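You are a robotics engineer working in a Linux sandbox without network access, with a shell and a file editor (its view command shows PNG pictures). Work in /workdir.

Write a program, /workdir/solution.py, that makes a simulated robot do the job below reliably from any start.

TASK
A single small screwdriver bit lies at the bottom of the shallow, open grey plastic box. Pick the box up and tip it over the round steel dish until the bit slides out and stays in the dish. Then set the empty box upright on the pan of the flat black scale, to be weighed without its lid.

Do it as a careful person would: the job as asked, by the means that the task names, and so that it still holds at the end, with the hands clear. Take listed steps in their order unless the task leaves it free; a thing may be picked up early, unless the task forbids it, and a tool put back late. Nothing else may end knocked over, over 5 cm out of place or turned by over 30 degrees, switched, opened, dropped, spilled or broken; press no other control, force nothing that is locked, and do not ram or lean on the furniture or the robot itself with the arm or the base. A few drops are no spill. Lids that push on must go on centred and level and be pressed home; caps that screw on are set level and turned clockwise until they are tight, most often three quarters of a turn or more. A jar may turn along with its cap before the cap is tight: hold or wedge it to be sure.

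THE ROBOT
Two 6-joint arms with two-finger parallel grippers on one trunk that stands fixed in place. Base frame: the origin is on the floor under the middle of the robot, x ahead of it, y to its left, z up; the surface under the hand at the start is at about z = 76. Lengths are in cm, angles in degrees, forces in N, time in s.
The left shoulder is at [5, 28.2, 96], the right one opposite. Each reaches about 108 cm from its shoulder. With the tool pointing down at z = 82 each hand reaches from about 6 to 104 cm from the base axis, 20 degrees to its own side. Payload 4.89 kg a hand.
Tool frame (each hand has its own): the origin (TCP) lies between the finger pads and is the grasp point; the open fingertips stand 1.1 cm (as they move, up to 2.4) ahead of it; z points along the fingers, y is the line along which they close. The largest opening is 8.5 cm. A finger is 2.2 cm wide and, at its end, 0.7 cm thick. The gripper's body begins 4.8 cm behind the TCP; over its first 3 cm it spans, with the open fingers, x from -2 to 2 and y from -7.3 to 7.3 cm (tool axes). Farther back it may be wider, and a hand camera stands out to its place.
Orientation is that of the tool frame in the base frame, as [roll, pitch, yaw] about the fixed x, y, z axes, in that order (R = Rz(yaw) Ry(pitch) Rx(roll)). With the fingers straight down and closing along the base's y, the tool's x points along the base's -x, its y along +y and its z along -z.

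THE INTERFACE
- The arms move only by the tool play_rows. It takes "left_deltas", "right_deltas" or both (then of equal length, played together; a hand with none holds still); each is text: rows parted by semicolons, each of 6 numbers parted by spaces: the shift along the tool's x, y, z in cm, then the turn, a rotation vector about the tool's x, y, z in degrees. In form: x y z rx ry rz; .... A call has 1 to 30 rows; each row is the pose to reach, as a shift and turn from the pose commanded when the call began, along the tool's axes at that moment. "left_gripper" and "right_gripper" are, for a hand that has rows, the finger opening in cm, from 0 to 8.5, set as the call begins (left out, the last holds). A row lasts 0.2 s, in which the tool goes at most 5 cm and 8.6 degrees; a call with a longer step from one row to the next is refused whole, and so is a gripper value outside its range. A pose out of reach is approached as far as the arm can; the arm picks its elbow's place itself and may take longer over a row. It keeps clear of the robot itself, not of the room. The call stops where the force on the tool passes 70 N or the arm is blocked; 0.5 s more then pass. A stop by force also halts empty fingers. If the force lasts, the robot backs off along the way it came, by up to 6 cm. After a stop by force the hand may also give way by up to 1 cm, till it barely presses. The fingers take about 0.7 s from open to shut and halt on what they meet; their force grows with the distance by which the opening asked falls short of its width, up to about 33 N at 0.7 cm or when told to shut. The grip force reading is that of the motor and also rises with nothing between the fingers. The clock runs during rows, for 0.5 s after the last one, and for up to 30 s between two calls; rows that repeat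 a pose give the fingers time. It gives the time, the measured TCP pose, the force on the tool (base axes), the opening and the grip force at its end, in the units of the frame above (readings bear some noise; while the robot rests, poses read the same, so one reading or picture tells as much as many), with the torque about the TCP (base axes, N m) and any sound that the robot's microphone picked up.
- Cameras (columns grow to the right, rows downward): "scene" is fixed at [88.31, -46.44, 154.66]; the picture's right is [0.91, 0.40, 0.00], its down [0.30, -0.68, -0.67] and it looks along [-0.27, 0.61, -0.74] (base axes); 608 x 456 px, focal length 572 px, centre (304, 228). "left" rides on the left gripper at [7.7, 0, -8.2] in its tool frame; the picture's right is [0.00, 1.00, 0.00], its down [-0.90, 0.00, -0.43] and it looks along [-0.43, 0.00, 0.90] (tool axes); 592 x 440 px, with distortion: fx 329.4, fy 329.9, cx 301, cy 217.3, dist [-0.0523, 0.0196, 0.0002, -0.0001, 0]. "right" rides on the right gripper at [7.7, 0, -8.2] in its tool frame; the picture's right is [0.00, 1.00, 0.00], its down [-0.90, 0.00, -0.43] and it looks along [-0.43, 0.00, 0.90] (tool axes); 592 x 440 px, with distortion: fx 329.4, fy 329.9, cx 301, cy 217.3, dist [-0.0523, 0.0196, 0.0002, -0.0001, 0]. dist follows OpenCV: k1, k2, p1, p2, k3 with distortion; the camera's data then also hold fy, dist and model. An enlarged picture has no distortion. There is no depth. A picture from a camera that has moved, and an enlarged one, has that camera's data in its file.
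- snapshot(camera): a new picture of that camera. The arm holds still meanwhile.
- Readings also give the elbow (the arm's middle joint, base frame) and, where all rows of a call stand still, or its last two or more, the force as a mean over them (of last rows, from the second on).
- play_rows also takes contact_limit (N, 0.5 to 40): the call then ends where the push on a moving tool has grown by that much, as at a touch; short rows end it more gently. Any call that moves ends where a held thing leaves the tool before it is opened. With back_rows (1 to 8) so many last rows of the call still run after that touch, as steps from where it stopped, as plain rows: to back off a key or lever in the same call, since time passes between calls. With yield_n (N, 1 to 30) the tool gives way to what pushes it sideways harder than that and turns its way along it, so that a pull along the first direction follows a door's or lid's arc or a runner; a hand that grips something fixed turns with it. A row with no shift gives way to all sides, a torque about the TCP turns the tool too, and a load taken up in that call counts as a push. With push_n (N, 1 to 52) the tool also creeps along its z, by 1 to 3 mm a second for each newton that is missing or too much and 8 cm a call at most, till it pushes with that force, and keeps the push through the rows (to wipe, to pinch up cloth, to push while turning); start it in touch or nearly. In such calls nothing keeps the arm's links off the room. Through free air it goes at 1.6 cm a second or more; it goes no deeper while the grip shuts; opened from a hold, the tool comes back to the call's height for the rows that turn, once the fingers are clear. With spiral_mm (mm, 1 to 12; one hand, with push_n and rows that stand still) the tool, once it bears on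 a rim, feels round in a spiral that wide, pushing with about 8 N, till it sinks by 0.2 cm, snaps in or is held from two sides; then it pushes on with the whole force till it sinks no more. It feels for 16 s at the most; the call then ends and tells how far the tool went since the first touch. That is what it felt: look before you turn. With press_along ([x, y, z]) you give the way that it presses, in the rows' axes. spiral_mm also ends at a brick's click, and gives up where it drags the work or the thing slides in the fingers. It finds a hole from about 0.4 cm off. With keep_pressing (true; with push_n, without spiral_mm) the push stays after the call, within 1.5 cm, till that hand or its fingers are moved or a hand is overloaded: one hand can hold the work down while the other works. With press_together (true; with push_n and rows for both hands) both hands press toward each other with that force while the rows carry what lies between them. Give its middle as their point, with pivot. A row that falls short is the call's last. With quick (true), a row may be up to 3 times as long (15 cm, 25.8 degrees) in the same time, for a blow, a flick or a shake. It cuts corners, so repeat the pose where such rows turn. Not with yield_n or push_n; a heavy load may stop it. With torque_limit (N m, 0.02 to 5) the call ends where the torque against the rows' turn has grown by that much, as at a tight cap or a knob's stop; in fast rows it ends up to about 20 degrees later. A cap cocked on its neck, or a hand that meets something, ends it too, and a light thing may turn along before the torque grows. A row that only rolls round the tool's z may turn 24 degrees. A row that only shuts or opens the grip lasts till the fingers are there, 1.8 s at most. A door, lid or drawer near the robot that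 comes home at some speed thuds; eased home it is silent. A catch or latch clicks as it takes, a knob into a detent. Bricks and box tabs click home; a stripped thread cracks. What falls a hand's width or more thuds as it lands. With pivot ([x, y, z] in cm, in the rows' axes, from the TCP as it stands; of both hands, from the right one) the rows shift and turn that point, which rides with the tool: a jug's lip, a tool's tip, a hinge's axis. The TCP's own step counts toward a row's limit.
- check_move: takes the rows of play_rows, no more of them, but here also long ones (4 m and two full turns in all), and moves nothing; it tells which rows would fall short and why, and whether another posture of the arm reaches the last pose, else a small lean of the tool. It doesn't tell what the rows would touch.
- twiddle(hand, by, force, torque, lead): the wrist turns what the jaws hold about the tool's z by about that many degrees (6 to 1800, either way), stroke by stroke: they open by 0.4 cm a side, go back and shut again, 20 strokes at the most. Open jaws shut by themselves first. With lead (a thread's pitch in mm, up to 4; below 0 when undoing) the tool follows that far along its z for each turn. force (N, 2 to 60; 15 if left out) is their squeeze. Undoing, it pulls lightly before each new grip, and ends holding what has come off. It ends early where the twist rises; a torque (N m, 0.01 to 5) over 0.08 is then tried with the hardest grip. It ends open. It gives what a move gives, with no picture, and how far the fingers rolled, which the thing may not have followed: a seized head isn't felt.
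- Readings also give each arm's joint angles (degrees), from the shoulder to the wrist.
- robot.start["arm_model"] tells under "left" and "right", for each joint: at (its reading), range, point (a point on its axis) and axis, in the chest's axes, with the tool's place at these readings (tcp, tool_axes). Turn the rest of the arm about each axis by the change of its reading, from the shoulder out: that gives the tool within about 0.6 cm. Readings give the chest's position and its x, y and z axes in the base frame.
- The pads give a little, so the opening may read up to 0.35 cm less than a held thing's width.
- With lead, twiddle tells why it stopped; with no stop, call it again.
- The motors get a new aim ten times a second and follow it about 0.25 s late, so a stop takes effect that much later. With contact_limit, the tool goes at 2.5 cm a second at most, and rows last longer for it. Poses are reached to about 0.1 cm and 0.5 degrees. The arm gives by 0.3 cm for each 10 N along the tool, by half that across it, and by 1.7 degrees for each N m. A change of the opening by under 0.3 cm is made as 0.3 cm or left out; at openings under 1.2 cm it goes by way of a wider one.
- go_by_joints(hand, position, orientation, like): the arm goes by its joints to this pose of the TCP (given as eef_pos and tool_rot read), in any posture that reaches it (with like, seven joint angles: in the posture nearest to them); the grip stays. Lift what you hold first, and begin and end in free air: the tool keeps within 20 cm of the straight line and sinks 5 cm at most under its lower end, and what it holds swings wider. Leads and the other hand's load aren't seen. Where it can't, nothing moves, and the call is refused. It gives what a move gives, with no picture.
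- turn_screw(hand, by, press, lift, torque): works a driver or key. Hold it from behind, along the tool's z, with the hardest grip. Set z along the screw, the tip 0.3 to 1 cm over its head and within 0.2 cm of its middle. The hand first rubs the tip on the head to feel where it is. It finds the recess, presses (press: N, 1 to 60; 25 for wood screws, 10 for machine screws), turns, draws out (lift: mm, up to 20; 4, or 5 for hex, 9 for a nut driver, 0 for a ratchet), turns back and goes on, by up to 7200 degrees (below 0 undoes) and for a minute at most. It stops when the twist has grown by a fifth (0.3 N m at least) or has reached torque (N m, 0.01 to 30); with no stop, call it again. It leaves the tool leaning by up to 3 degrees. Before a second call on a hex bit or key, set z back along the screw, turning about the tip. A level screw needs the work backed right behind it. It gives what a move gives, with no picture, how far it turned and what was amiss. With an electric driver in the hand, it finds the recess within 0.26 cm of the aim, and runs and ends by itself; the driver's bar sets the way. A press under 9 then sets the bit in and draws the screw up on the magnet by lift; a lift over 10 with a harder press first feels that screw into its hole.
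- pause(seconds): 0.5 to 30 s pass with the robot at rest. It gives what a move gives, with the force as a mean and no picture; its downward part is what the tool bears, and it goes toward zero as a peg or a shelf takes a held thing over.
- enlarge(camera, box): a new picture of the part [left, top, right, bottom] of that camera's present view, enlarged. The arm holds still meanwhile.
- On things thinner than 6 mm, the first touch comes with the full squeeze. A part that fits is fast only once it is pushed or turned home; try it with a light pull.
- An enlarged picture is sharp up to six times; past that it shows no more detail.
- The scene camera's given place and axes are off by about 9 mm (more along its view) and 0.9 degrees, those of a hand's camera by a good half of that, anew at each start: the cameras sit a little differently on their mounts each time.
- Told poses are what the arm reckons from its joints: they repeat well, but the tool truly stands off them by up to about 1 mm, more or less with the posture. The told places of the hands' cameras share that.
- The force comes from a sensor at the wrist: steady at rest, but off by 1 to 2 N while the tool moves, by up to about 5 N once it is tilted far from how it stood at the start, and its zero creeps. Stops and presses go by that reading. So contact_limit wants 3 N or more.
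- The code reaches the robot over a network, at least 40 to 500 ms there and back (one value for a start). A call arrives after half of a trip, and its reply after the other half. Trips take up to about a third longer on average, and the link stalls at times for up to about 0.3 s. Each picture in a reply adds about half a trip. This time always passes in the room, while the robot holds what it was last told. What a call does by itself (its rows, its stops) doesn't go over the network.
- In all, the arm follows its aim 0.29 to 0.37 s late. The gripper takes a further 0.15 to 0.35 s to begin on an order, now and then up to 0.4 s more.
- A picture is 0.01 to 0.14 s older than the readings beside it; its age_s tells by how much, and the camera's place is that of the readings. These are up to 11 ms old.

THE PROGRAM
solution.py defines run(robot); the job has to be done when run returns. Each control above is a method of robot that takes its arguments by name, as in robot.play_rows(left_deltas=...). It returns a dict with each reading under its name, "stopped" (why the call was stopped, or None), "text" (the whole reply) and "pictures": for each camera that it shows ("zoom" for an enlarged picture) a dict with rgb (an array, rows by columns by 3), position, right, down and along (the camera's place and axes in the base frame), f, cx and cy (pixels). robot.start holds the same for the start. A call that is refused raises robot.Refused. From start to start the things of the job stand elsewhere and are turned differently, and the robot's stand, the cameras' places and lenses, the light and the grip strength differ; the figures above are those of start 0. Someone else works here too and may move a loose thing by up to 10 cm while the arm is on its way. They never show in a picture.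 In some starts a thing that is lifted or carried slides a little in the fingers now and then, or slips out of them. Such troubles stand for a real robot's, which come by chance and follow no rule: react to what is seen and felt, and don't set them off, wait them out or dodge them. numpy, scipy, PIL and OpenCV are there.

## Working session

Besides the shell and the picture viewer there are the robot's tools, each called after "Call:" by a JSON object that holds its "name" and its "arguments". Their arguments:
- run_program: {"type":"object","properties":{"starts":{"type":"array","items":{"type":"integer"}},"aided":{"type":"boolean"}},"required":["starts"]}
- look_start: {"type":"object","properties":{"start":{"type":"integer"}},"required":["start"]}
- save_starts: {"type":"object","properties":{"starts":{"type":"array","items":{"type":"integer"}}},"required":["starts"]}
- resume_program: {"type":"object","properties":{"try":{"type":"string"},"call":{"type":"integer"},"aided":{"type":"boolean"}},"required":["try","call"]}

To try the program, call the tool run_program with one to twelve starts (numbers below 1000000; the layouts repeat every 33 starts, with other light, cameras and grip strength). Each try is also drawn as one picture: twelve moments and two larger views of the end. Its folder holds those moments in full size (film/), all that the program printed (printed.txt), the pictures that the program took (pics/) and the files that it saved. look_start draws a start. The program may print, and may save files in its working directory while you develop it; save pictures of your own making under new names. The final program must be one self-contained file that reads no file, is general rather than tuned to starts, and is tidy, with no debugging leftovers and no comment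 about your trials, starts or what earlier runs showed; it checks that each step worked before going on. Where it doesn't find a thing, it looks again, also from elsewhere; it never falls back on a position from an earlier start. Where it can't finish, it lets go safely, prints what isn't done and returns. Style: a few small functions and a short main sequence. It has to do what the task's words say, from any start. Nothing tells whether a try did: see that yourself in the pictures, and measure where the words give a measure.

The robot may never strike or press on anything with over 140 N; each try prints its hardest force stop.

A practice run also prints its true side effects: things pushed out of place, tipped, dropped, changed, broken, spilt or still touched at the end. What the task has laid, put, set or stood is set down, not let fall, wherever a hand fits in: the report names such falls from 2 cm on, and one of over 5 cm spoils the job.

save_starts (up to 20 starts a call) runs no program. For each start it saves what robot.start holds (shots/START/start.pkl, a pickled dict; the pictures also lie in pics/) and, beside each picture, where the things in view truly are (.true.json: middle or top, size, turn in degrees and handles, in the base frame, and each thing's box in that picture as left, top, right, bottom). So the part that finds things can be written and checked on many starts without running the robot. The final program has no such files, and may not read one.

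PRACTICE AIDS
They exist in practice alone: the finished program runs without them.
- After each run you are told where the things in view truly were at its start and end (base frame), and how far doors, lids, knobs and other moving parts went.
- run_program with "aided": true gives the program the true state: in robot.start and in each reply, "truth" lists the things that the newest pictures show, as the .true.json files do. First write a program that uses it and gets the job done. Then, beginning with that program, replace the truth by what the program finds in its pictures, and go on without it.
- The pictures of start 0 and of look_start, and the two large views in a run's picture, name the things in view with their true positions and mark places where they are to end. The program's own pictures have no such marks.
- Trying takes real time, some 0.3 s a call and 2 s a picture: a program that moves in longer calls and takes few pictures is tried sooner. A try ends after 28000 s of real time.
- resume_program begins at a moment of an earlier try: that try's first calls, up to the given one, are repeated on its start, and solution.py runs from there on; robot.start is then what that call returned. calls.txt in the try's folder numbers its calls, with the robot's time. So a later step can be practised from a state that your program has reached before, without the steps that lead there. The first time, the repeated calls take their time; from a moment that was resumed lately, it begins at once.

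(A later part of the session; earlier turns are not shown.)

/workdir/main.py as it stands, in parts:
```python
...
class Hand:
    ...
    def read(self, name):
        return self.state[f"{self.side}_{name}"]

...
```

```bash
cd /workdir && wc -l main.py solution.py && cat solution.py | sed -n 1,300p
```

```text
  600 main.py
  588 solution.py
 1188 total
"""Tip the screwdriver bit from the grey box into the steel dish, then set the box on the scale.

The left hand takes the box from one end, leaning well over, so that a roll of the wrist turns the
box past the vertical and the bit leaves by a far corner. The right hand is a spare camera.
Lengths are in cm, angles in degrees, poses are 4x4 matrices; a thing's pose is that of its foot.
"""
from collections import namedtuple
from itertools import product

import cv2
import numpy as np
from numpy.linalg import inv, norm
from scipy.spatial.transform import Rotation

BENCH = 76.0
TRAVEL_HEIGHT = BENCH + 6.2
GRIP_LEAN = 52
SIDEWAYS = -90
OPEN, AJAR = 8.5, 3.2
ATTEMPTS = 12


class Setback(Exception):
    """A step went wrong; the job may be taken up again."""


# ---------------------------------------------------------------- geometry

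def pose(x=0.0, y=0.0, z=0.0, rx=0.0, ry=0.0, rz=0.0):
    """Pose(s) from a shift and from turns about the fixed x, y and z axes."""
    values = np.stack(np.broadcast_arrays(x, y, z, rx, ry, rz), -1).astype(float)
    result = np.zeros(values.shape[:-1] + (4, 4))
    result[..., :3, :3] = Rotation.from_euler("xyz", values[..., 3:], degrees=True).as_matrix()
    result[..., :3, 3] = values[..., :3]
    result[..., 3, 3] = 1.0
    return result


def screw(turn, shift=(0, 0, 0)):
    """Pose from a rotation vector and a shift."""
    result = pose(*shift)
    result[:3, :3] = Rotation.from_rotvec(turn, degrees=True).as_matrix()
    return result


def apply(frame, points):
    return np.asarray(points, float) @ np.swapaxes(frame[..., :3, :3], -1, -2) + frame[..., None, :3, 3]


def turn_of(frame):
    return Rotation.from_matrix(frame[:3, :3]).as_rotvec(degrees=True)


def heading_of(frame):
    return np.degrees(np.arctan2(frame[1, 0], frame[0, 0]))


def apart(a, b):
    return norm(a[:3, 3] - b[:3, 3])


def leaning(lean):
    """The tool leaning from straight down toward +x, with its camera on top."""
    return pose(rx=180, ry=-lean)


def between(path, step, turn):
    """The poses along a path, at most `step` and `turn` apart."""
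    poses = []
    for a, b in zip(path, path[1:]):
        change = inv(a) @ b
        count = int(max(apart(a, b) / step, norm(turn_of(change)) / turn)) + 1
        poses += [a @ screw(turn_of(change) * k / count, change[:3, 3] * k / count) for k in range(1, count + 1)]
    return poses


# ---------------------------------------------------------------- outlines

def line(start, end, across, count, sign):
    """Edge points: place, direction across, direction along, sign (1: brighter across, 0: either)."""
    along = np.subtract(end, start) / norm(np.subtract(end, start))
    return np.hstack([np.linspace(start, end, count), np.tile([*across, *along, sign], (count, 1))])


def rectangle(length, width, z, corner, count, sign, x=0.0):
    a, b = length / 2, width / 2
    return np.vstack([edge for s in (-1, 1) for edge in (
        line((x + corner - a, s * b, z), (x + a - corner, s * b, z), (0, s, 0), count, sign),
        line((x + s * a, corner - b, z), (x + s * a, b - corner, z), (s, 0, 0), count, sign))])


def circle(radius, z, count, sign):
    a = np.linspace(0, 2 * np.pi, count, endpoint=False)
    cos, sin, one = np.cos(a), np.sin(a), np.ones(count)
    return np.c_[radius * cos, radius * sin, z * one, cos, sin, 0 * a, -sin, cos, 0 * a, sign * one]


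def open_pad(s):
    return np.vstack([line((0.8, s * 4.26, 1.1), (-0.8, s * 4.26, 1.1), (0, -s, 0), 10, 1),
                      line((-0.95, s * 4.26, 0.7), (-0.95, s * 4.26, -1.0), (0, -s, 0), 10, 1),
                      line((1.1, s * 4.45, 1.1), (1.1, s * 4.9, 1.1), (0.6, 0, 0.8), 8, 1),
                      line((1.1, s * 4.5, 0.8), (1.1, s * 4.5, -2.4), (0, s, 0), 14, 1),
                      line((1.1, s * 5.05, 0.9), (1.1, s * 5.05, -2.4), (0, s, 0), 10, 0),
                      line((1.1, s * 4.5, -2.5), (1.1, s * 4.9, -2.5), (0, 0, 1), 8, 1)])


# gap: least and greatest distance at which the two sides of an edge are compared
# contrast: the step in log brightness that makes an edge
# sure: the match that counts as a find
# in_sight: the share of the edges that is expected in the picture
# tone, grain: range of log brightness against the bench, and greatest roughness, in the thing's middle
Shape = namedtuple("Shape", "name edges gap contrast sure in_sight height symmetry tone grain",
                   defaults=(None, None, None, np.inf))
BOX = Shape("box", np.vstack([rectangle(9.4, 6.4, 3.8, 0.4, 16, 1), rectangle(10, 7, 3.8, 0.7, 16, 0)]),
            (0.0, 0.15), 0.05, 0.72, 1.0, 3.8, 180, (-1.5, -0.25), 0.115)
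HELD_BOX = BOX._replace(edges=np.vstack([BOX.edges, rectangle(9.3, 6.3, 0.45, 0.3, 12, 0)]), sure=0.4)
DISH = Shape("dish", np.vstack([circle(5.95, 3.4, 80, 0), circle(5.95, 3.4, 40, 1)]),
             (0.2, 0.2), 0.08, 0.54, 0.6, 3.4, 1, (-2.0, 0.1))
SCALE = Shape("scale", np.vstack([rectangle(22, 17, 1.8, 2.0, 20, 1), rectangle(2.5, 6.2, 1.8, 0.3, 6, -1, -8.6)]),
              (0.3, 0.3), 0.2, 0.52, 0.5, 1.8, 360, (-4.0, -0.2))
PADS = Shape("pads", np.vstack([open_pad(-1), open_pad(1)]), (0.0, 0.12), 0.15, 0.5, 1.0)
BOX_CORNERS = list(product((-5, 5), (-3.5, 3.5), (0, 4)))
BOX_FLOOR, DISH_FLOOR = 0.4, 1.1
PAN = pose(1.8, 0, SCALE.height)
GRIP = pose(-2.3, 0, 2.5) @ leaning(GRIP_LEAN)
WALL_GRIPS = [pose(0, wall, 2.9) @ leaning(lean) @ pose(z=-1.3)
              for lean, wall in product((20, 35, 50), (-3.35, 3.35))]
WORK_AREA = pose(80, 0, BENCH)
LOOKOUT = pose(80, 22, 104, rz=SIDEWAYS) @ leaning(45)
SPARE_LOOKOUTS = [pose(x, y, z, rz=180 + facing) @ leaning(0)
                  for x, y, z, facing in ((68, -22, 112, 28), (74, -14, 112, 15), (58, -20, 114, 20))]


# ---------------------------------------------------------------- seeing

def edge_strength(step, clutter, contrast):
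    return step ** 2 / (step ** 2 + 4 * clutter ** 2 + contrast ** 2)


def best_of(fits):
    return max(fits, key=lambda fit: fit[0])


class View:
    """A picture and its camera; `offset` is the measured error of the camera's place."""

    def __init__(self, picture, offset):
        self.picture = picture
        self.axes = np.array([picture["right"], picture["down"], picture["along"]])
        self.place = picture["position"] + offset
        self.colour = np.log(cv2.GaussianBlur(picture["rgb"].astype(np.float32), (0, 0), 0.7) + 6)
        self.grey = self.colour.mean(2)

    def pixels(self, points):
        p = self.picture
        x, y, z = np.moveaxis((points - self.place) @ self.axes.T, -1, 0)
        x, y = x / np.maximum(z, 0.1), y / np.maximum(z, 0.1)
        k1, k2 = p.get("dist", (0, 0))[:2]
        r2 = x * x + y * y
        bend = 1 + k1 * r2 + k2 * r2 * r2
        return np.float32([p["cx"] + p["f"] * x * bend, p["cy"] + p.get("fy", p["f"]) * y * bend])

    def sample(self, image, points):
        """The image's values at points of the base frame; NaN outside the picture."""
        return cv2.remap(image, *self.pixels(points), cv2.INTER_LINEAR, borderValue=(np.nan,) * 3)

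    def hide(self, points):
        """Leave out the part of the picture that a solid with these corners covers."""
        cv2.fillConvexPoly(self.grey, cv2.convexHull(np.int32(self.pixels(points).T.copy())), np.nan)

    def window(self, place, half=90):
        """Left, top, right and bottom of the picture's part around a place."""
        middle = np.clip(self.pixels(place[:3, 3]), half, np.subtract(self.grey.shape[::-1], half))
        return np.r_[middle - half, middle + half].astype(int).tolist()

    def flat(self, frame, reach, cell):
        """The colours on a square of the frame's xy plane, with the places of its cells."""
        steps = np.arange(-reach, reach + cell / 2, cell)
        x, y = np.meshgrid(steps, steps)
        return self.sample(self.colour, apply(frame, np.dstack([x, y, 0 * x]))), x, y

    def match(self, shape, poses, gap):
        """How well the shape's edges show at each pose, from 0 to 1, as far as they are in sight."""
        points, across, along, sign = np.hsplit(shape.edges, [3, 6, 9])
        step, clutter = (self.sample(self.grey, apply(poses, points + gap * way))
                         - self.sample(self.grey, apply(poses, points - gap * way)) for way in (across, along))
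        strength = edge_strength(step, clutter, shape.contrast) * (step * sign.T >= 0)
        return np.nansum(strength, -1) / np.maximum(np.isfinite(strength).sum(-1), shape.in_sight * len(points))

    def refine(self, shape, start, spread, count=400):
        """(match, pose) of the best fit near a pose, by a random search that narrows down."""
        random = np.random.default_rng(0)
        pixel = norm(start[:3, 3] - self.place) / self.picture["f"]
        tries = random.normal(size=(count, 6)) * spread
        for gap in np.geomspace(shape.gap[1], np.clip(1.3 * pixel, *shape.gap), 12):
            scores = self.match(shape, start @ pose(*tries.T), gap)
            best = tries[np.argsort(-scores)[:20]]
            a, b, c = best[random.integers(len(best), size=(3, min(count, 600)))]
            tries = np.vstack([best, a + 0.6 * (b - c)])
        return scores.max(), start @ pose(*best[0])

    def plain(self, shape, colours, size):
        """Where the surroundings are colourless and have the shape's tone and grain."""
        bench = np.median(self.colour[self.grey > np.nanpercentile(self.grey, 75)], axis=0)
        mean = cv2.blur(np.nan_to_num(colours - bench), (size, size))
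        grain = cv2.blur(np.nan_to_num(np.hypot(*np.gradient(colours.mean(2)))), (size, size))
        return (np.ptp(mean, axis=2) < 0.25) & (np.digitize(mean.mean(2), shape.tone) == 1) & (grain < shape.grain)

    def search(self, shape, around, reach, cell=0.2):
        """(match, pose) of the best fit of an upright shape within reach of a pose, on its level."""
        margin = int(norm(shape.edges[:, :2], axis=1).max() / cell) + 2
        colours, x, y = self.flat(around @ pose(z=shape.height), reach + margin * cell, cell)
        gy, gx = np.nan_to_num(np.gradient(colours.mean(2))) * 2
        layers = [cv2.dilate(np.float32(edge_strength(np.maximum(gx * c + gy * s, 0), gy * c - gx * s, shape.contrast)),
                             np.ones((2, 2))) for c, s in circle(1, 0, 24, 1)[:, :2]]
        inner = np.s_[margin:-margin, margin:-margin]
        allowed = self.plain(shape, colours, int(5 / cell))[inner]
        edges, size, peaks = shape.edges[shape.edges[:, 9] != 0], len(allowed), []
        for yaw in range(0, shape.symmetry, 3):
            cells = np.rint(apply(pose(rz=yaw), edges[:, :3])[:, :2] / cell).astype(int) + margin
            ways = yaw + np.degrees(np.arctan2(edges[:, 4] * edges[:, 9], edges[:, 3] * edges[:, 9]))
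            votes = allowed * sum(layers[round(way / 15) % 24][j:j + size, i:i + size] for (i, j), way in zip(cells, ways))
            for _ in range(3):
                _, most, _, (i, j) = cv2.minMaxLoc(votes)
                peaks.append((most, x[inner][j, i], y[inner][j, i], yaw))
                cv2.circle(votes, (i, j), 6, 0, -1)
        fits = [self.refine(shape, around @ pose(dx, dy, rz=yaw), (0.4, 0.4, 0, 0, 0, 2))
                for most, dx, dy, yaw in sorted(peaks)[-6:] if most > 0]
        return best_of(fits + [(0.0, around)])

    def shows_bit(self, floor, inside):
        """Whether a narrow patch of brass colour shows on a floor, where inside(x, y) holds."""
        colours, x, y = self.flat(floor @ pose(z=0.3), 6.0, 0.1)
        yellow = np.log(np.exp(np.nan_to_num(colours)) + 30) @ np.float32([0.5, 0.5, -1])
        patches = cv2.morphologyEx(cv2.GaussianBlur(yellow, (0, 0), 1.5), cv2.MORPH_TOPHAT, np.ones((11, 11)))
        return patches[inside(x, y)].max() > 0.055


# ---------------------------------------------------------------- moving

class Hand:
    """One arm with its gripper and camera; `held` is the pose of the box in the tool's frame."""

    def __init__(self, robot, side):
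        self.robot, self.side, self.state = robot, side, robot.start
        self.aim = self.rest = self.tool()
        model = robot.start["arm_model"][side]
        self.joints = np.flatnonzero(norm(model["axis"], axis=1))
        self.zero, self.limits, self.axes, self.points = (
            np.array(model[key], float)[self.joints] for key in ("at", "range", "axis", "point"))
        self.points += robot.start["chest position"]
        self.held, self.width = None, 0.0
        self.camera_error = self.measure_camera()

    def measure_camera(self):
        """How far the camera sits from its told place, by where the open pads appear."""
        view = View(self.robot.start["pictures"][self.side], 0.0)
        score, pads = view.refine(PADS, self.rest, (0.5, 0.5, 0.7, 0, 0, 0), 3000)
        return -(inv(self.rest) @ pads)[:3, 3] * (score > PADS.sure)

    def read(self, name):
        return self.state[f"{self.side}_{name}"]

    def tool(self):
        return pose(*self.read("eef_pos"), *self.read("tool_rot"))

    def look(self, **enlarge):
        reply = (self.robot.enlarge if enlarge else self.robot.snapshot)(camera=self.side, **enlarge)
        return View(reply["pictures"]["zoom" if enlarge else self.side], self.aim[:3, :3] @ self.camera_error)

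    def look_past(self):
        """A view with the fingers and what they hold left out."""
        view, half = self.look(), self.read("width") / 2
        for s in (-1, 1):
            view.hide(apply(self.aim, [(x, s * y, z) for x in (-1.2, 1.2) for y, z in
                                       ((half - 0.1, 1.6), (half + 0.9, 1.6), (half - 0.1, -4), (7.5, -4))]))
        if self.held is not None:
            view.hide(apply(self.box(), np.multiply(BOX_CORNERS, 1.05)))
        return view

    def play(self, poses, **options):
        """One call of rows; notices when the held box is lost."""
        changes = [inv(self.aim) @ each for each in poses]
        rows = "; ".join(" ".join(f"{v:.3f}" for v in (*c[:3, 3], *turn_of(c))) for c in changes)
        self.state = self.robot.play_rows(**{f"{self.side}_deltas": rows}, **options)
        stopped = self.state["stopped"]
        self.aim = self.tool() if stopped else poses[-1]
        if "left the tool" in str(stopped) or self.read("width") < self.width - 0.8:
            self.held = None
        return not stopped

    def move(self, *path, pace=1.0, **options):
        """Go through the poses and settle at the last; False if the move was stopped."""
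        poses = between([self.aim, *path], 4 * pace, 8 * pace) + [path[-1]]
        unhindered = all(self.play(poses[first:first + 28], **options) for first in range(0, len(poses), 28))
        if apart(self.tool(), self.aim) > 0.4:
            self.aim = self.tool()
        return unhindered

    def go(self, *path, **options):
```

```bash
cd /workdir && sed -n 300,600p solution.py; cat dev/final.py
```

```text
    def go(self, *path, **options):
        """A move through free air, which has to arrive."""
        if not self.move(*path, **options) or apart(self.tool(), path[-1]) > 1.0:
            raise Setback(f"a move was cut short: {self.state['stopped']}")

    def set_opening(self, opening):
        self.play([self.aim] * 4, **{f"{self.side}_gripper": opening})

    def links(self, angles):
        """The tool's pose and each joint's point and axis at these joint angles."""
        frame, points, axes = np.eye(4), [], []
        for point, axis, angle in zip(self.points, self.axes, angles - self.zero):
            points.append(apply(frame, [point])[0])
            axes.append(frame[:3, :3] @ axis)
            frame = frame @ screw(axis * angle, point) @ pose(*-point)
        return frame @ self.rest, np.array(points), np.array(axes)

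    def can_follow(self, *path, least_bend=12):
        """Whether the arm can follow a path with room at its joints and with its wrist clear of the bench."""
        angles = np.array(self.read("joint angles"))[self.joints]
        for goal in between([self.aim, *path], 5, 10):
            for _ in range(4):
                tool, points, axes = self.links(angles)
                miss = np.r_[goal[:3, 3] - tool[:3, 3], turn_of(goal @ inv(tool))]
                slopes = np.c_[np.radians(np.cross(axes, tool[:3, 3] - points)), axes].T
                angles = angles + np.clip(np.linalg.lstsq(slopes, miss, rcond=None)[0], -20, 20)
            cramped = (abs(angles - self.limits.T).min() < 3 or abs(angles - self.limits.mean(1)).max() > 172
                       or angles[2] < least_bend or abs(angles[4]) < 15)
            if cramped or norm(miss) > 0.5 or points[3, 2] < BENCH + 10.3:
                return False
        return True

    def box(self):
        """The pose of the held box."""
        return self.aim @ self.held

    def holding(self, *boxes):
        """The tool's poses that put the held box at these poses."""
        return [box @ inv(self.held) for box in boxes]

    def take(self, box, hold, opening):
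        """Slide the open fingers in to a hold on the box and shut them."""
        if not self.move(box @ hold, pace=0.35, contact_limit=6, **{f"{self.side}_gripper": opening}):
            raise Setback("the fingers met something")
        self.set_opening(0)
        self.held, self.width = inv(hold), self.read("width")

    def lower(self, box):
        """Lower the held box until it bears on what is under it, and let go."""
        self.move(*self.holding(pose(z=-1.0) @ box), pace=0.07, contact_limit=4)
        self.withdraw()

    def withdraw(self):
        """Draw back and up. The fingers open only a little, so as not to wedge inside the box."""
        self.held = None
        self.set_opening(min(self.read("width") + 2.5, OPEN))
        back = self.aim @ pose(z=-6)
        above = pose(z=max(0, BENCH + 22 - back[2, 3])) @ back
        upside_down = above[2, 0] < -0.5
        self.move(back, above, above @ pose(rz=-90 * upside_down), pace=0.7)


def upright(place, heading, height=None):
    x, y, z = place[:3, 3]
    return pose(x, y, z if height is None else height, rz=heading)


def hoisted(box, height=TRAVEL_HEIGHT):
    """The box's pose, shifted up or down until its lowest corner is at a height."""
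    return pose(z=height - apply(box, BOX_CORNERS)[:, 2].min()) @ box


def carrying(box, goal):
    """The box's poses on its way up and across to above a goal."""
    return [hoisted(each) for each in [box] + between([box, goal], 8, 16)]


def tipping(dish, heading, last_lean):
    """The box's poses as it rolls over, with its pouring corner just above the middle of the dish."""
    poses = []
    for roll in (0, 30, 50, 70, 90, 110, 130, 150, 170):
        lean = np.interp(roll, (0, 140), (GRIP_LEAN, last_lean))
        box = pose(rz=heading) @ leaning(lean) @ pose(rz=roll) @ inv(GRIP)
        x, y, _ = dish[:3, 3] - apply(box, [(4.6, -3.0, 6.0)])[0]
        lowest = np.interp(roll, (50, 130), (TRAVEL_HEIGHT, BENCH + DISH.height + 1.1 + (last_lean - 70) / 3))
        poses.append(hoisted(pose(x, y) @ box, lowest))
    return poses


# ---------------------------------------------------------------- the job

class Job:
    """The steps of the job, and what is known of the things' places."""

    def __init__(self, robot):
        self.hand, self.eye = Hand(robot, "left"), Hand(robot, "right")
        self.places = {}
        self.home = None
        self.emptied = False

    def spot(self, shape, view):
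        """Look for a thing in a view. A box that is out of place may also lie tilted or on something."""
        last = self.places.get(shape.name)
        fits = [view.search(shape, WORK_AREA, 27)]
        if last is not None:
            fits.append(view.refine(shape, last, (0.6, 0.6, 0, 0, 0, 2)))
        score, place = best_of(fits)
        if shape is BOX:
            place = place @ pose(rz=180 * (place[:3, 0] @ (LOOKOUT if last is None else last)[:3, 0] < 0))
            if score < BOX.sure or not self.lies_well(place):
                tilted_score, tilted = view.refine(BOX, place, (1.0, 1.0, 1.5, 12, 12, 5), 6000)
                score, place = best_of([(score, place), (tilted_score - 0.08, tilted)])
        if score >= shape.sure:
            self.places[shape.name] = place
        return score >= shape.sure

    def sees(self, test):
        """Whether the left camera shows something, or else the right one from some other place."""
        seen = test(self.hand)
        for lookout in SPARE_LOOKOUTS:
            if not seen:
                self.eye.move(lookout)
                seen = test(self.eye)
                self.eye.move(self.eye.rest)
        return seen

    def locate(self, shape):
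        if not self.sees(lambda hand: self.spot(shape, hand.look_past())):
            raise Setback(f"the {shape.name} was not found")
        return self.places[shape.name]

    def confirm_box(self, tolerance):
        """The box's pose by a new look, which has to agree with the last."""
        last = self.places["box"]
        if apart(self.locate(BOX), last) > tolerance:
            raise Setback("the box has moved")
        return self.places["box"]

    def survey(self):
        """Find the three things. The box's first place is kept as a free spot to put it back on."""
        self.hand.go(LOOKOUT, left_gripper=OPEN)
        self.places.pop("box", None)
        for shape in (DISH, SCALE, BOX):
            self.locate(shape)
        if self.home is None:
            self.home = upright(self.places["box"], SIDEWAYS, BENCH)

    def lies_well(self, box):
        """Whether a box stands level, square and free, so that it can be gripped from its end."""
        return (box[2, 2] > 0.995 and abs(heading_of(box) - SIDEWAYS) < 12
                and (self.home is None or apart(box, self.home) < 4.5) and apart(box, self.places["dish"]) > 11.8)

    def set_straight(self):
        """Lift the box by a wall, away from the dish, and stand it where it was first found."""
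        hand, box = self.hand, self.places["box"]
        holds = [hold for hold in WALL_GRIPS if hand.can_follow(box @ hold @ pose(z=-10), box @ hold)]
        if not holds:
            raise Setback("the box is out of reach")
        hold = max(holds, key=lambda hold: min(apart(box @ hold, self.places["dish"]), 9.5))
        hand.go(box @ hold @ pose(z=-10))
        hand.take(self.confirm_box(3.0), hold, AJAR)
        hand.lower(self.carry(self.home, [SIDEWAYS]))

    def check_grip(self):
        """Measure how the box sits in the fingers; returns how far it is from the intended hold."""
        hand = self.hand
        if hand.held is None:
            raise Setback("the box slipped out")
        view, expected = hand.look(), hand.box()
        score, seen = view.refine(HELD_BOX, expected, (1.0, 0.1, 1.3, 0, 0, 0), 3000)
        if score < HELD_BOX.sure or not 6.4 < hand.read("width") < 7.5:
            raise Setback("the box does not sit right in the fingers")
        hand.held = inv(hand.aim) @ seen
        return norm((GRIP @ hand.held)[:3, 3])

    def demand_grip(self):
        if self.check_grip() > 1.4:
            raise Setback("the box slid in the fingers")

    def pick_up(self):
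        """Close in on the box with two more looks, grip it and lift it, watching the grip."""
        hand, box = self.hand, self.places["box"]
        for standoff in (pose(-3, 0, 15) @ GRIP, GRIP @ pose(z=-7)):
            hand.go(box @ standoff)
            box = self.confirm_box(2.0)
        hand.take(box, GRIP, OPEN)
        self.demand_grip()
        for height in (box[2, 3] + 2.0, TRAVEL_HEIGHT):
            hand.go(*hand.holding(upright(box, heading_of(box), height)), pace=0.6)
            self.demand_grip()

    def carry(self, place, headings):
        """Carry the box to above a place, at the first heading that the arm can manage; returns its pose there."""
        hand = self.hand
        for heading in headings:
            goal = upright(place, heading)
            path = hand.holding(*carrying(hand.box(), goal))
            if hand.can_follow(*path, *hand.holding(goal)):
                hand.go(*path, pace=0.8)
                return goal
        raise Setback("the place for the box is out of reach")

    def plan_tipping(self, last_lean):
        """The box's poses for tipping over the dish: over its middle, or at a stretch a little nearer."""
        for (nearer, bend), heading in product(((0, 22), (1.5, 12)), range(-70, -5, 8)):
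            boxes = tipping(pose(-nearer) @ self.places["dish"], heading, last_lean)
            if self.hand.can_follow(*self.hand.holding(*boxes), least_bend=bend):
                return boxes
        raise Setback("the dish is out of reach")

    def arrive_over_dish(self, last_lean):
        """Bring the box over the dish, following it if it is moved; returns the poses for tipping."""
        for _ in range(3):
            dish, boxes = self.places["dish"], self.plan_tipping(last_lean)
            self.hand.go(*self.hand.holding(*boxes[:2]), pace=0.9)
            self.demand_grip()
            if apart(self.locate(DISH), dish) < 1.5:
                return [pose(*(self.places["dish"] - dish)[:3, 3]) @ box for box in boxes]
        raise Setback("the dish keeps moving")

    def pour(self):
        """Tip the box and look into it, steeper each time, until the bit is gone."""
        hand = self.hand
        for last_lean in (70, 75, 80):
            boxes = self.arrive_over_dish(last_lean)
            hand.go(*hand.holding(*boxes[2:], *boxes[-1:] * 3), pace=0.65)
            hand.go(*hand.holding(*boxes[-2::-1]))
            self.check_grip()
            floor = hand.box() @ pose(z=BOX_FLOOR)
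            if not hand.look().shows_bit(floor, lambda x, y: (abs(x) < 4.4) & (abs(y) < 2.9)):
                self.emptied = True
                return
        raise Setback("the bit stays in the box")

    def weigh(self):
        """Carry the box over the scale's pan, make sure that the scale is still there, and set it down."""
        for _ in range(3):
            pan = self.places["scale"] @ PAN
            box = self.carry(pan, range(SIDEWAYS, -40, 10))
            self.check_grip()
            if apart(self.locate(SCALE) @ PAN, pan) < 1.2:
                self.places["box"] = box
                return self.hand.lower(box)
        raise Setback("the scale keeps moving")

    def check_box_on_pan(self):
        box = inv(self.locate(SCALE) @ PAN) @ self.locate(BOX)
        if box[2, 2] < 0.98 or abs(apply(box, BOX_CORNERS)[:, :2]).max() > 7.0:
            raise Setback("the box does not stand on the pan")

    def bit_in_dish(self):
        floor = self.locate(DISH) @ pose(z=DISH_FLOOR)
        return self.sees(lambda hand: hand.look(box=hand.look().window(floor))
                         .shows_bit(floor, lambda x, y: np.hypot(x, y) < 4.5))

    def let_go(self):
        """After a setback: put a box that is still held back where it was found, and clear the hand."""
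        hand = self.hand
        try:
            if hand.held is not None and apart(hoisted(hand.box(), BENCH), self.places["box"]) > 2.5:
                self.carry(self.home, [SIDEWAYS])
        except Setback as setback:
            print(f"Setback: {setback}.")
        if hand.held is None:
            hand.withdraw()
        else:
            hand.lower(hoisted(hand.box(), BENCH))


def run(robot):
    job = Job(robot)
    for _ in range(ATTEMPTS):
        try:
            job.survey()
            if not job.lies_well(job.places["box"]):
                job.set_straight()
                continue
            job.pick_up()
            if not job.emptied:
                job.pour()
            job.weigh()
            job.check_box_on_pan()
            if not job.bit_in_dish():
                print("Not done: the box is empty and on the scale, but the bit is not seen in the dish.")
            return
        except (Setback, robot.Refused) as setback:
            print(f"Setback: {setback}.")
            job.let_go()
    print("Not done: the box is not on the scale" + ("." if job.emptied else ", and the bit is not tipped out."))
import re
s=open('/workdir/main.py').read()
s=s.replace('def note(*values):\n    pass\n\n\n','')
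s=''.join(l for l in s.splitlines(True) if not re.match(r'\s*note\(',l))
assert 'note' not in s
open('/workdir/solution.py','w').write(s)
```

```bash
cd /workdir && python3 - <<'E'
s=open('main.py').read()
old="            votes = allowed * sum(layers[round(way / 15) % 24][j:j + size, i:i + size] for (i, j), way in zip(cells, ways))\n"
new="            votes = allowed * sum(layers[round(way / 15) % 24][j:j + size, i:i + size]\n                                  for (i, j), way in zip(cells, ways))\n"
assert old in s
open('main.py','w').write(s.replace(old,new))
E
python3 dev/final.py && python3 -m py_compile solution.py && awk 'length>120{print FILENAME": "FNR": "length}' solution.py; python3 -m pyflakes solution.py 2>/dev/null; cp solution.py dev/solution_clean_v1.py; wc -l solution.py
```

```text
589 solution.py
```

Call:
{"name": "run_program", "arguments": {"starts": [100]}}

```text
start 100: the program ran to its end; ended at 61 s after 34 calls; force stops 0; side effects: none; picture: runs/017_start100/film.png
truly, at the start (base frame, cm): grey project box middle [78.0, -4.0, 78.0], turned -90.0 degrees; steel parts dish middle [95.0, 0.0, 77.7], turned -90.0 degrees; parts scale pan top [84.8, 14.5, 77.8], turned -90.0 degrees; screen cleaner bottle trigger middle [49.0, -2.9, 94.0], turned to -0.0 degrees (shut 0.0, open 20.0); project box lid middle [55.0, -40.0, 76.5], turned -90.0 degrees; usb stick middle [75.0, -29.0, 76.4], turned -60.0 degrees; lid middle [50.0, 7.0, 88.7], turned -90.0 degrees; screen cleaner bottle middle [49.0, -6.0, 87.2], turned -90.0 degrees; fan rotor middle [77.0, -18.0, 77.4], turned to -0.0 degrees (shut 0.0, open 360.0); computer fan middle [77.2, -18.0, 77.3], turned -100.0 degrees; rinsing glass middle [53.0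, 17.0, 80.6], turned -90.0 degrees; soldering station plug middle [82.0, -47.0, 79.3], turned 0.0 degrees; alcohol bottle middle [50.0, 7.0, 82.6], turned -90.0 degrees; parts scale tare button middle [74.4, 9.0, 77.9], slid to -0.0 (shut 0.0, open 0.2); repair board middle [89.0, -18.0, 76.9], turned -82.0 degrees; board power supply plug middle [91.0, -46.1, 79.7], turned 0.0 degrees
truly, at the end (base frame, cm): grey project box middle [84.8, 14.7, 79.8], turned -90.0 degrees; steel parts dish middle [95.0, 0.0, 77.7], turned -90.0 degrees; parts scale pan top [84.8, 14.5, 77.8], turned -90.0 degrees; parts scale middle [83.0, 14.5, 76.9], turned -90.0 degrees; parts scale tare button middle [74.4, 9.0, 77.9], slid to -0.0 (shut 0.0, open 0.2); marker pen middle [100.0, 14.0, 76.9], turned -80.0 degrees; screwdriver bit middle [92.6, 1.0, 77.4], turned 55.0 degrees; top left parts cabinet drawer middle [116.3, 16.5, 100.8], slid to 0.0 (shut 0.0, open 12.5); second left parts cabinet drawer middle [116.3, 16.5, 93.5], slid to 0.0 (shut 0.0, open 12.5); screen cleaner bottle trigger middle [49.0, -2.9, 94.0], turned to -0.0 degrees (shut 0.0, open 20.0); project box lid middle [55.0, -40.0, 76.5], turned -90.0 degrees; usb stick middle [75.0, -29.0, 76.4], turned -60.0 degrees; third left parts cabinet drawer middle [116.3, 16.5, 86.2], slid to 0.0 (shut 0.0, open 12.5); top second parts cabinet drawer middle [116.3, 6.8, 100.8], slid to 0.0 (shut 0.0, open 12.5); second second parts cabinet drawer middle [116.3, 6.8, 93.5], slid to 0.0 (shut 0.0, open 12.5); screen cleaner bottle middle [49.0, -6.0, 87.2], turned -90.0 degrees
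truly, parts that move: screen cleaner bottle trigger turns from 0 (shut) to 20 (open) degrees: -0 at the start, -0 to -0 on the way, -0 at the end; fan rotor turns from 0 (shut) to 360 (open) degrees: -0 at the start, -0 to -0 on the way, -0 at the end; parts scale tare button slides from 0 (shut) to 2 (open) mm: -0 at the start, -0 to -0 on the way, -0 at the end; top left parts cabinet drawer slides from 0 (shut) to 125 (open) mm: 0 at the start, 0 to 0 on the way, 0 at the end; third second parts cabinet drawer slides from 0 (shut) to 125 (open) mm: 0 at the start, 0 to 0 on the way, 0 at the end; bottom second parts cabinet drawer slides from 0 (shut) to 125 (open) mm: 0 at the start, 0 to 0 on the way, 0 at the end; second second parts cabinet drawer slides from 0 (shut) to 125 (open) mm: 0 at the start, 0 to 0 on the way, 0 at the end; third left parts cabinet drawer slides from 0 (shut) to 125 (open) mm: 0 at the start, 0 to 0 on the way, 0 at the end
```

View /workdir/runs/017_start100/film.png

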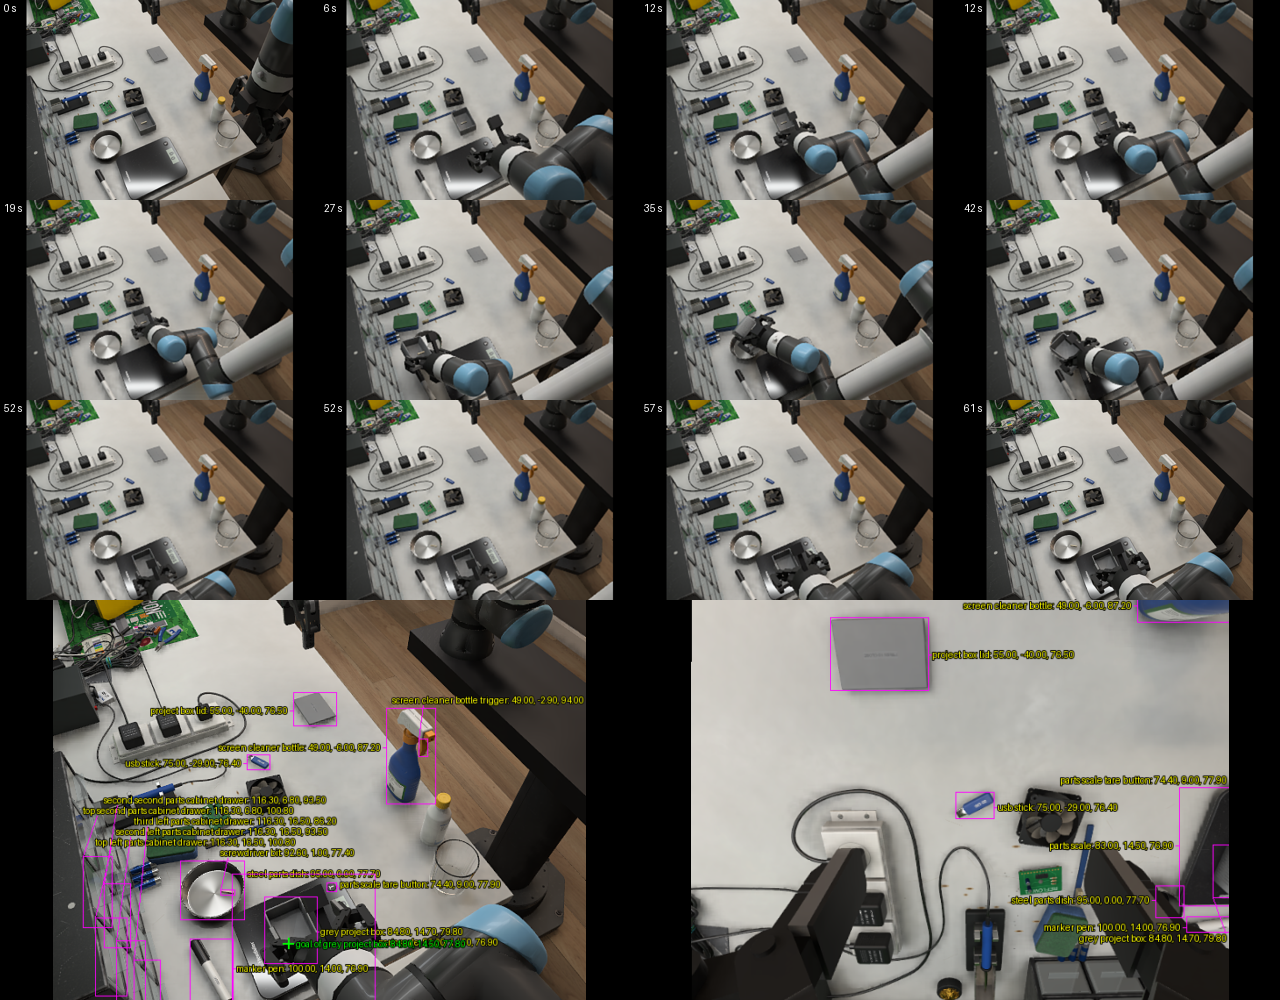

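```bash
cd /workdir && cat runs/017_start100/printed.txt; ls runs/017_start100
```

```text
calls.txt
film
film.png
pics
printed.txt
solution.py
```

Call:
{"name": "run_program", "arguments": {"starts": [101,102,103,104,105,106,107,108,109,110,111,112]}}

```text
start 101: the program ran to its end; ended at 68 s after 34 calls; force stops 0; side effects: none; picture: runs/018_start101/film.png
truly, at the start (base frame, cm): grey project box middle [78.0, -14.0, 78.0], turned -90.0 degrees; steel parts dish middle [95.0, -10.0, 77.7], turned -90.0 degrees; parts scale pan top [84.8, 4.5, 77.8], turned -90.0 degrees; screen cleaner bottle trigger middle [49.0, -12.9, 94.0], turned to -0.0 degrees (shut 0.0, open 20.0); lid middle [50.0, -3.0, 88.7], turned -90.0 degrees; screen cleaner bottle middle [49.0, -16.0, 87.2], turned -90.0 degrees; rinsing glass middle [53.0, 7.0, 80.6], turned -90.0 degrees; alcohol bottle middle [50.0, -3.0, 82.6], turned -90.0 degrees; parts scale tare button middle [74.4, -1.0, 77.9], slid to -0.0 (shut 0.0, open 0.2)
truly, at the end (base frame, cm): grey project box middle [84.8, 4.8, 79.8], turned -91.0 degrees; steel parts dish middle [95.0, -10.0, 77.7], turned -90.0 degrees; parts scale pan top [84.8, 4.5, 77.8], turned -90.0 degrees; parts scale middle [83.0, 4.5, 76.9], turned -90.0 degrees; parts scale tare button middle [74.4, -1.0, 77.9], slid to -0.0 (shut 0.0, open 0.2); marker pen middle [100.0, 4.0, 76.9], turned -80.0 degrees; screen cleaner bottle trigger middle [49.0, -12.9, 94.0], turned to -0.0 degrees (shut 0.0, open 20.0); screwdriver bit middle [96.2, -7.8, 77.4], turned 161.0 degrees; top left parts cabinet drawer middle [116.3, 6.6, 100.8], slid to 0.0 (shut 0.0, open 12.5); second left parts cabinet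 drawer middle [116.3, 6.6, 93.5], slid to 0.0 (shut 0.0, open 12.5); third left parts cabinet drawer middle [116.3, 6.6, 86.2], slid to 0.0 (shut 0.0, open 12.5); screen cleaner bottle middle [49.0, -16.0, 87.2], turned -90.0 degrees; top second parts cabinet drawer middle [116.3, -3.1, 100.8], slid to 0.0 (shut 0.0, open 12.5); second second parts cabinet drawer middle [116.3, -3.1, 93.5], slid to 0.0 (shut 0.0, open 12.5); third second parts cabinet drawer middle [116.3, -3.1, 86.2], slid to 0.0 (shut 0.0, open 12.5); rinsing glass middle [53.0, 7.0, 80.6], turned -90.0 degrees
truly, parts that move: screen cleaner bottle trigger turns from 0 (shut) to 20 (open) degrees: -0 at the start, -0 to -0 on the way, -0 at the end; parts scale tare button slides from 0 (shut) to 2 (open) mm: -0 at the start, -0 to -0 on the way, -0 at the end; top left parts cabinet drawer slides from 0 (shut) to 125 (open) mm: 0 at the start, 0 to 0 on the way, 0 at the end; top white drawer unit drawer slides from 0 (shut) to 475 (open) mm: 0 at the start, 0 to 0 on the way, 0 at the end; second left parts cabinet drawer slides from 0 (shut) to 125 (open) mm: 0 at the start, 0 to 0 on the way, 0 at the end; third left parts cabinet drawer slides from 0 (shut) to 125 (open) mm: 0 at the start, 0 to 0 on the way, 0 at the end; top second parts cabinet drawer slides from 0 (shut) to 125 (open) mm: 0 at the start, 0 to 0 on the way, 0 at the end; fan rotor turns from 0 (shut) to 360 (open) degrees: -0 at the start, -0 to -0 on the way, -0 at the end

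start 102: the program ran to its end; ended at 70 s after 34 calls; force stops 0; side effects: none; picture: runs/018_start102/film.png
truly, at the start (base frame, cm): grey project box middle [73.0, -14.0, 78.0], turned -90.0 degrees; steel parts dish middle [90.0, -10.0, 77.7], turned -90.0 degrees; parts scale pan top [79.8, 4.5, 77.8], turned -90.0 degrees; screen cleaner bottle trigger middle [44.0, -12.9, 94.0], turned to -0.0 degrees (shut 0.0, open 20.0); lid middle [45.0, -3.0, 88.7], turned -90.0 degrees; screen cleaner bottle middle [44.0, -16.0, 87.2], turned -90.0 degrees; rinsing glass middle [48.0, 7.0, 80.6], turned -90.0 degrees; fan rotor middle [72.0, -28.0, 77.4], turned to -0.0 degrees (shut 0.0, open 360.0); computer fan middle [72.2, -28.0, 77.3], turned -100.0 degrees; alcohol bottle middle [45.0, -3.0, 82.6], turned -90.0 degrees; usb stick middle [70.0, -39.0, 76.4], turned -60.0 degrees; screwdriver bit middle [73.0, -14.0, 76.7], turned -90.0 degrees; flux brush middle [81.0, -21.3, 76.8], turned 0.0 degrees; parts scale tare button middle [69.4, -1.0, 77.9], slid to -0.0 (shut 0.0, open 0.2); repair board middle [84.0, -28.0, 76.9], turned -82.0 degrees
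truly, at the end (base frame, cm): grey project box middle [80.0, 5.4, 79.8], turned -90.0 degrees; steel parts dish middle [90.0, -10.0, 77.7], turned -90.0 degrees; parts scale pan top [79.8, 4.5, 77.8], turned -90.0 degrees; parts scale middle [78.0, 4.5, 76.9], turned -90.0 degrees; parts scale tare button middle [69.4, -1.0, 77.9], slid to -0.0 (shut 0.0, open 0.2); marker pen middle [95.0, 4.0, 76.9], turned -80.0 degrees; screen cleaner bottle trigger middle [44.0, -12.9, 94.0], turned to -0.0 degrees (shut 0.0, open 20.0); top left parts cabinet drawer middle [111.3, 6.5, 100.8], slid to 0.0 (shut 0.0, open 12.5); second left parts cabinet drawer middle [111.3, 6.5, 93.5], slid to 0.0 (shut 0.0, open 12.5); screwdriver bit middle [88.8, -11.0, 77.4], turned -175.0 degrees; third left parts cabinet drawer middle [111.3, 6.5, 86.2], slid to 0.0 (shut 0.0, open 12.5); top second parts cabinet drawer middle [111.3, -3.2, 100.8], slid to 0.0 (shut 0.0, open 12.5); screen cleaner bottle middle [44.0, -16.0, 87.2], turned -90.0 degrees; second second parts cabinet drawer middle [111.3, -3.2, 93.5], slid to 0.0 (shut 0.0, open 12.5); third second parts cabinet drawer middle [111.3, -3.2, 86.2], slid to 0.0 (shut 0.0, open 12.5); bottom left parts cabinet drawer middle [111.3, 6.5, 78.9], slid to 0.0 (shut 0.0, open 12.5)
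truly, parts that move: screen cleaner bottle trigger turns from 0 (shut) to 20 (open) degrees: -0 at the start, -0 to -0 on the way, -0 at the end; fan rotor turns from 0 (shut) to 360 (open) degrees: -0 at the start, -0 to -0 on the way, -0 at the end; parts scale tare button slides from 0 (shut) to 2 (open) mm: -0 at the start, -0 to -0 on the way, -0 at the end; top left parts cabinet drawer slides from 0 (shut) to 125 (open) mm: 0 at the start, 0 to 0 on the way, 0 at the end; second left parts cabinet drawer slides from 0 (shut) to 125 (open) mm: 0 at the start, 0 to 0 on the way, 0 at the end; third left parts cabinet drawer slides from 0 (shut) to 125 (open) mm: 0 at the start, 0 to 0 on the way, 0 at the end; top white drawer unit drawer slides from 0 (shut) to 475 (open) mm: 0 at the start, 0 to 0 on the way, 0 at the end; top second parts cabinet drawer slides from 0 (shut) to 125 (open) mm: 0 at the start, 0 to 0 on the way, 0 at the end

start 103: the program ran to its end; ended at 69 s after 34 calls; force stops 0; side effects: none; picture: runs/018_start103/film.png
truly, at the start (base frame, cm): grey project box middle [83.0, -9.0, 78.0], turned -90.0 degrees; steel parts dish middle [100.0, -5.0, 77.7], turned -90.0 degrees; parts scale pan top [89.8, 9.5, 77.8], turned -90.0 degrees; screen cleaner bottle trigger middle [54.0, -7.9, 94.0], turned to -0.0 degrees (shut 0.0, open 20.0); screen cleaner bottle middle [54.0, -11.0, 87.2], turned -90.0 degrees; lid middle [55.0, 2.0, 88.7], turned -90.0 degrees; rinsing glass middle [58.0, 12.0, 80.6], turned -90.0 degrees; alcohol bottle middle [55.0, 2.0, 82.6], turned -90.0 degrees; project box lid middle [60.0, -45.0, 76.5], turned -90.0 degrees
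truly, at the end (base frame, cm): grey project box middle [89.5, 9.8, 79.8], turned -89.0 degrees; steel parts dish middle [100.0, -5.0, 77.7], turned -90.0 degrees; parts scale pan top [89.8, 9.5, 77.8], turned -90.0 degrees; parts scale middle [88.0, 9.5, 76.9], turned -90.0 degrees; screen cleaner bottle trigger middle [54.0, -7.9, 94.0], turned to -0.0 degrees (shut 0.0, open 20.0); parts scale tare button middle [79.4, 4.0, 77.9], slid to -0.0 (shut 0.0, open 0.2); marker pen middle [105.0, 9.0, 76.9], turned -80.0 degrees; screen cleaner bottle middle [54.0, -11.0, 87.2], turned -90.0 degrees; screwdriver bit middle [97.0, -5.0, 77.4], turned 91.0 degrees; top left parts cabinet drawer middle [121.3, 11.5, 100.8], slid to 0.0 (shut 0.0, open 12.5); second left parts cabinet drawer middle [121.3, 11.5, 93.5], slid to 0.0 (shut 0.0, open 12.5); lid middle [55.0, 2.0, 88.7], turned -90.0 degrees; third left parts cabinet drawer middle [121.3, 11.5, 86.2], slid to 0.0 (shut 0.0, open 12.5); top second parts cabinet drawer middle [121.3, 1.8, 100.8], slid to 0.0 (shut 0.0, open 12.5); second second parts cabinet drawer middle [121.3, 1.8, 93.5], slid to 0.0 (shut 0.0, open 12.5); rinsing glass middle [58.0, 12.0, 80.6], turned -90.0 degrees
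truly, parts that move: screen cleaner bottle trigger turns from 0 (shut) to 20 (open) degrees: -0 at the start, -0 to -0 on the way, -0 at the end; parts scale tare button slides from 0 (shut) to 2 (open) mm: -0 at the start, -0 to -0 on the way, -0 at the end; top left parts cabinet drawer slides from 0 (shut) to 125 (open) mm: 0 at the start, 0 to 0 on the way, 0 at the end; second left parts cabinet drawer slides from 0 (shut) to 125 (open) mm: 0 at the start, 0 to 0 on the way, 0 at the end; top white drawer unit drawer slides from 0 (shut) to 475 (open) mm: 0 at the start, 0 to 0 on the way, 0 at the end; fan rotor turns from 0 (shut) to 360 (open) degrees: -0 at the start, -0 to -0 on the way, -0 at the end; third second parts cabinet drawer slides from 0 (shut) to 125 (open) mm: 0 at the start, 0 to 0 on the way, 0 at the end; bottom second parts cabinet drawer slides from 0 (shut) to 125 (open) mm: 0 at the start, 0 to 0 on the way, 0 at the end

start 104: the program ran to its end; ended at 61 s after 34 calls; force stops 0; side effects: none; picture: runs/018_start104/film.png
truly, at the start (base frame, cm): grey project box middle [83.0, -4.0, 78.0], turned -90.0 degrees; steel parts dish middle [100.0, 0.0, 77.7], turned -90.0 degrees; parts scale pan top [89.8, 14.5, 77.8], turned -90.0 degrees; lid middle [55.0, 7.0, 88.7], turned -90.0 degrees; screen cleaner bottle trigger middle [54.0, -2.9, 94.0], turned to -0.0 degrees (shut 0.0, open 20.0); screen cleaner bottle middle [54.0, -6.0, 87.2], turned -90.0 degrees; alcohol bottle middle [55.0, 7.0, 82.6], turned -90.0 degrees; rinsing glass middle [58.0, 17.0, 80.6], turned -90.0 degrees; project box lid middle [60.0, -40.0, 76.5], turned -90.0 degrees; usb stick middle [80.0, -29.0, 76.4], turned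 -60.0 degrees; parts scale tare button middle [79.4, 9.0, 77.9], slid to -0.0 (shut 0.0, open 0.2); fan rotor middle [82.0, -18.0, 77.4], turned to -0.0 degrees (shut 0.0, open 360.0); computer fan middle [82.2, -18.0, 77.3], turned -100.0 degrees
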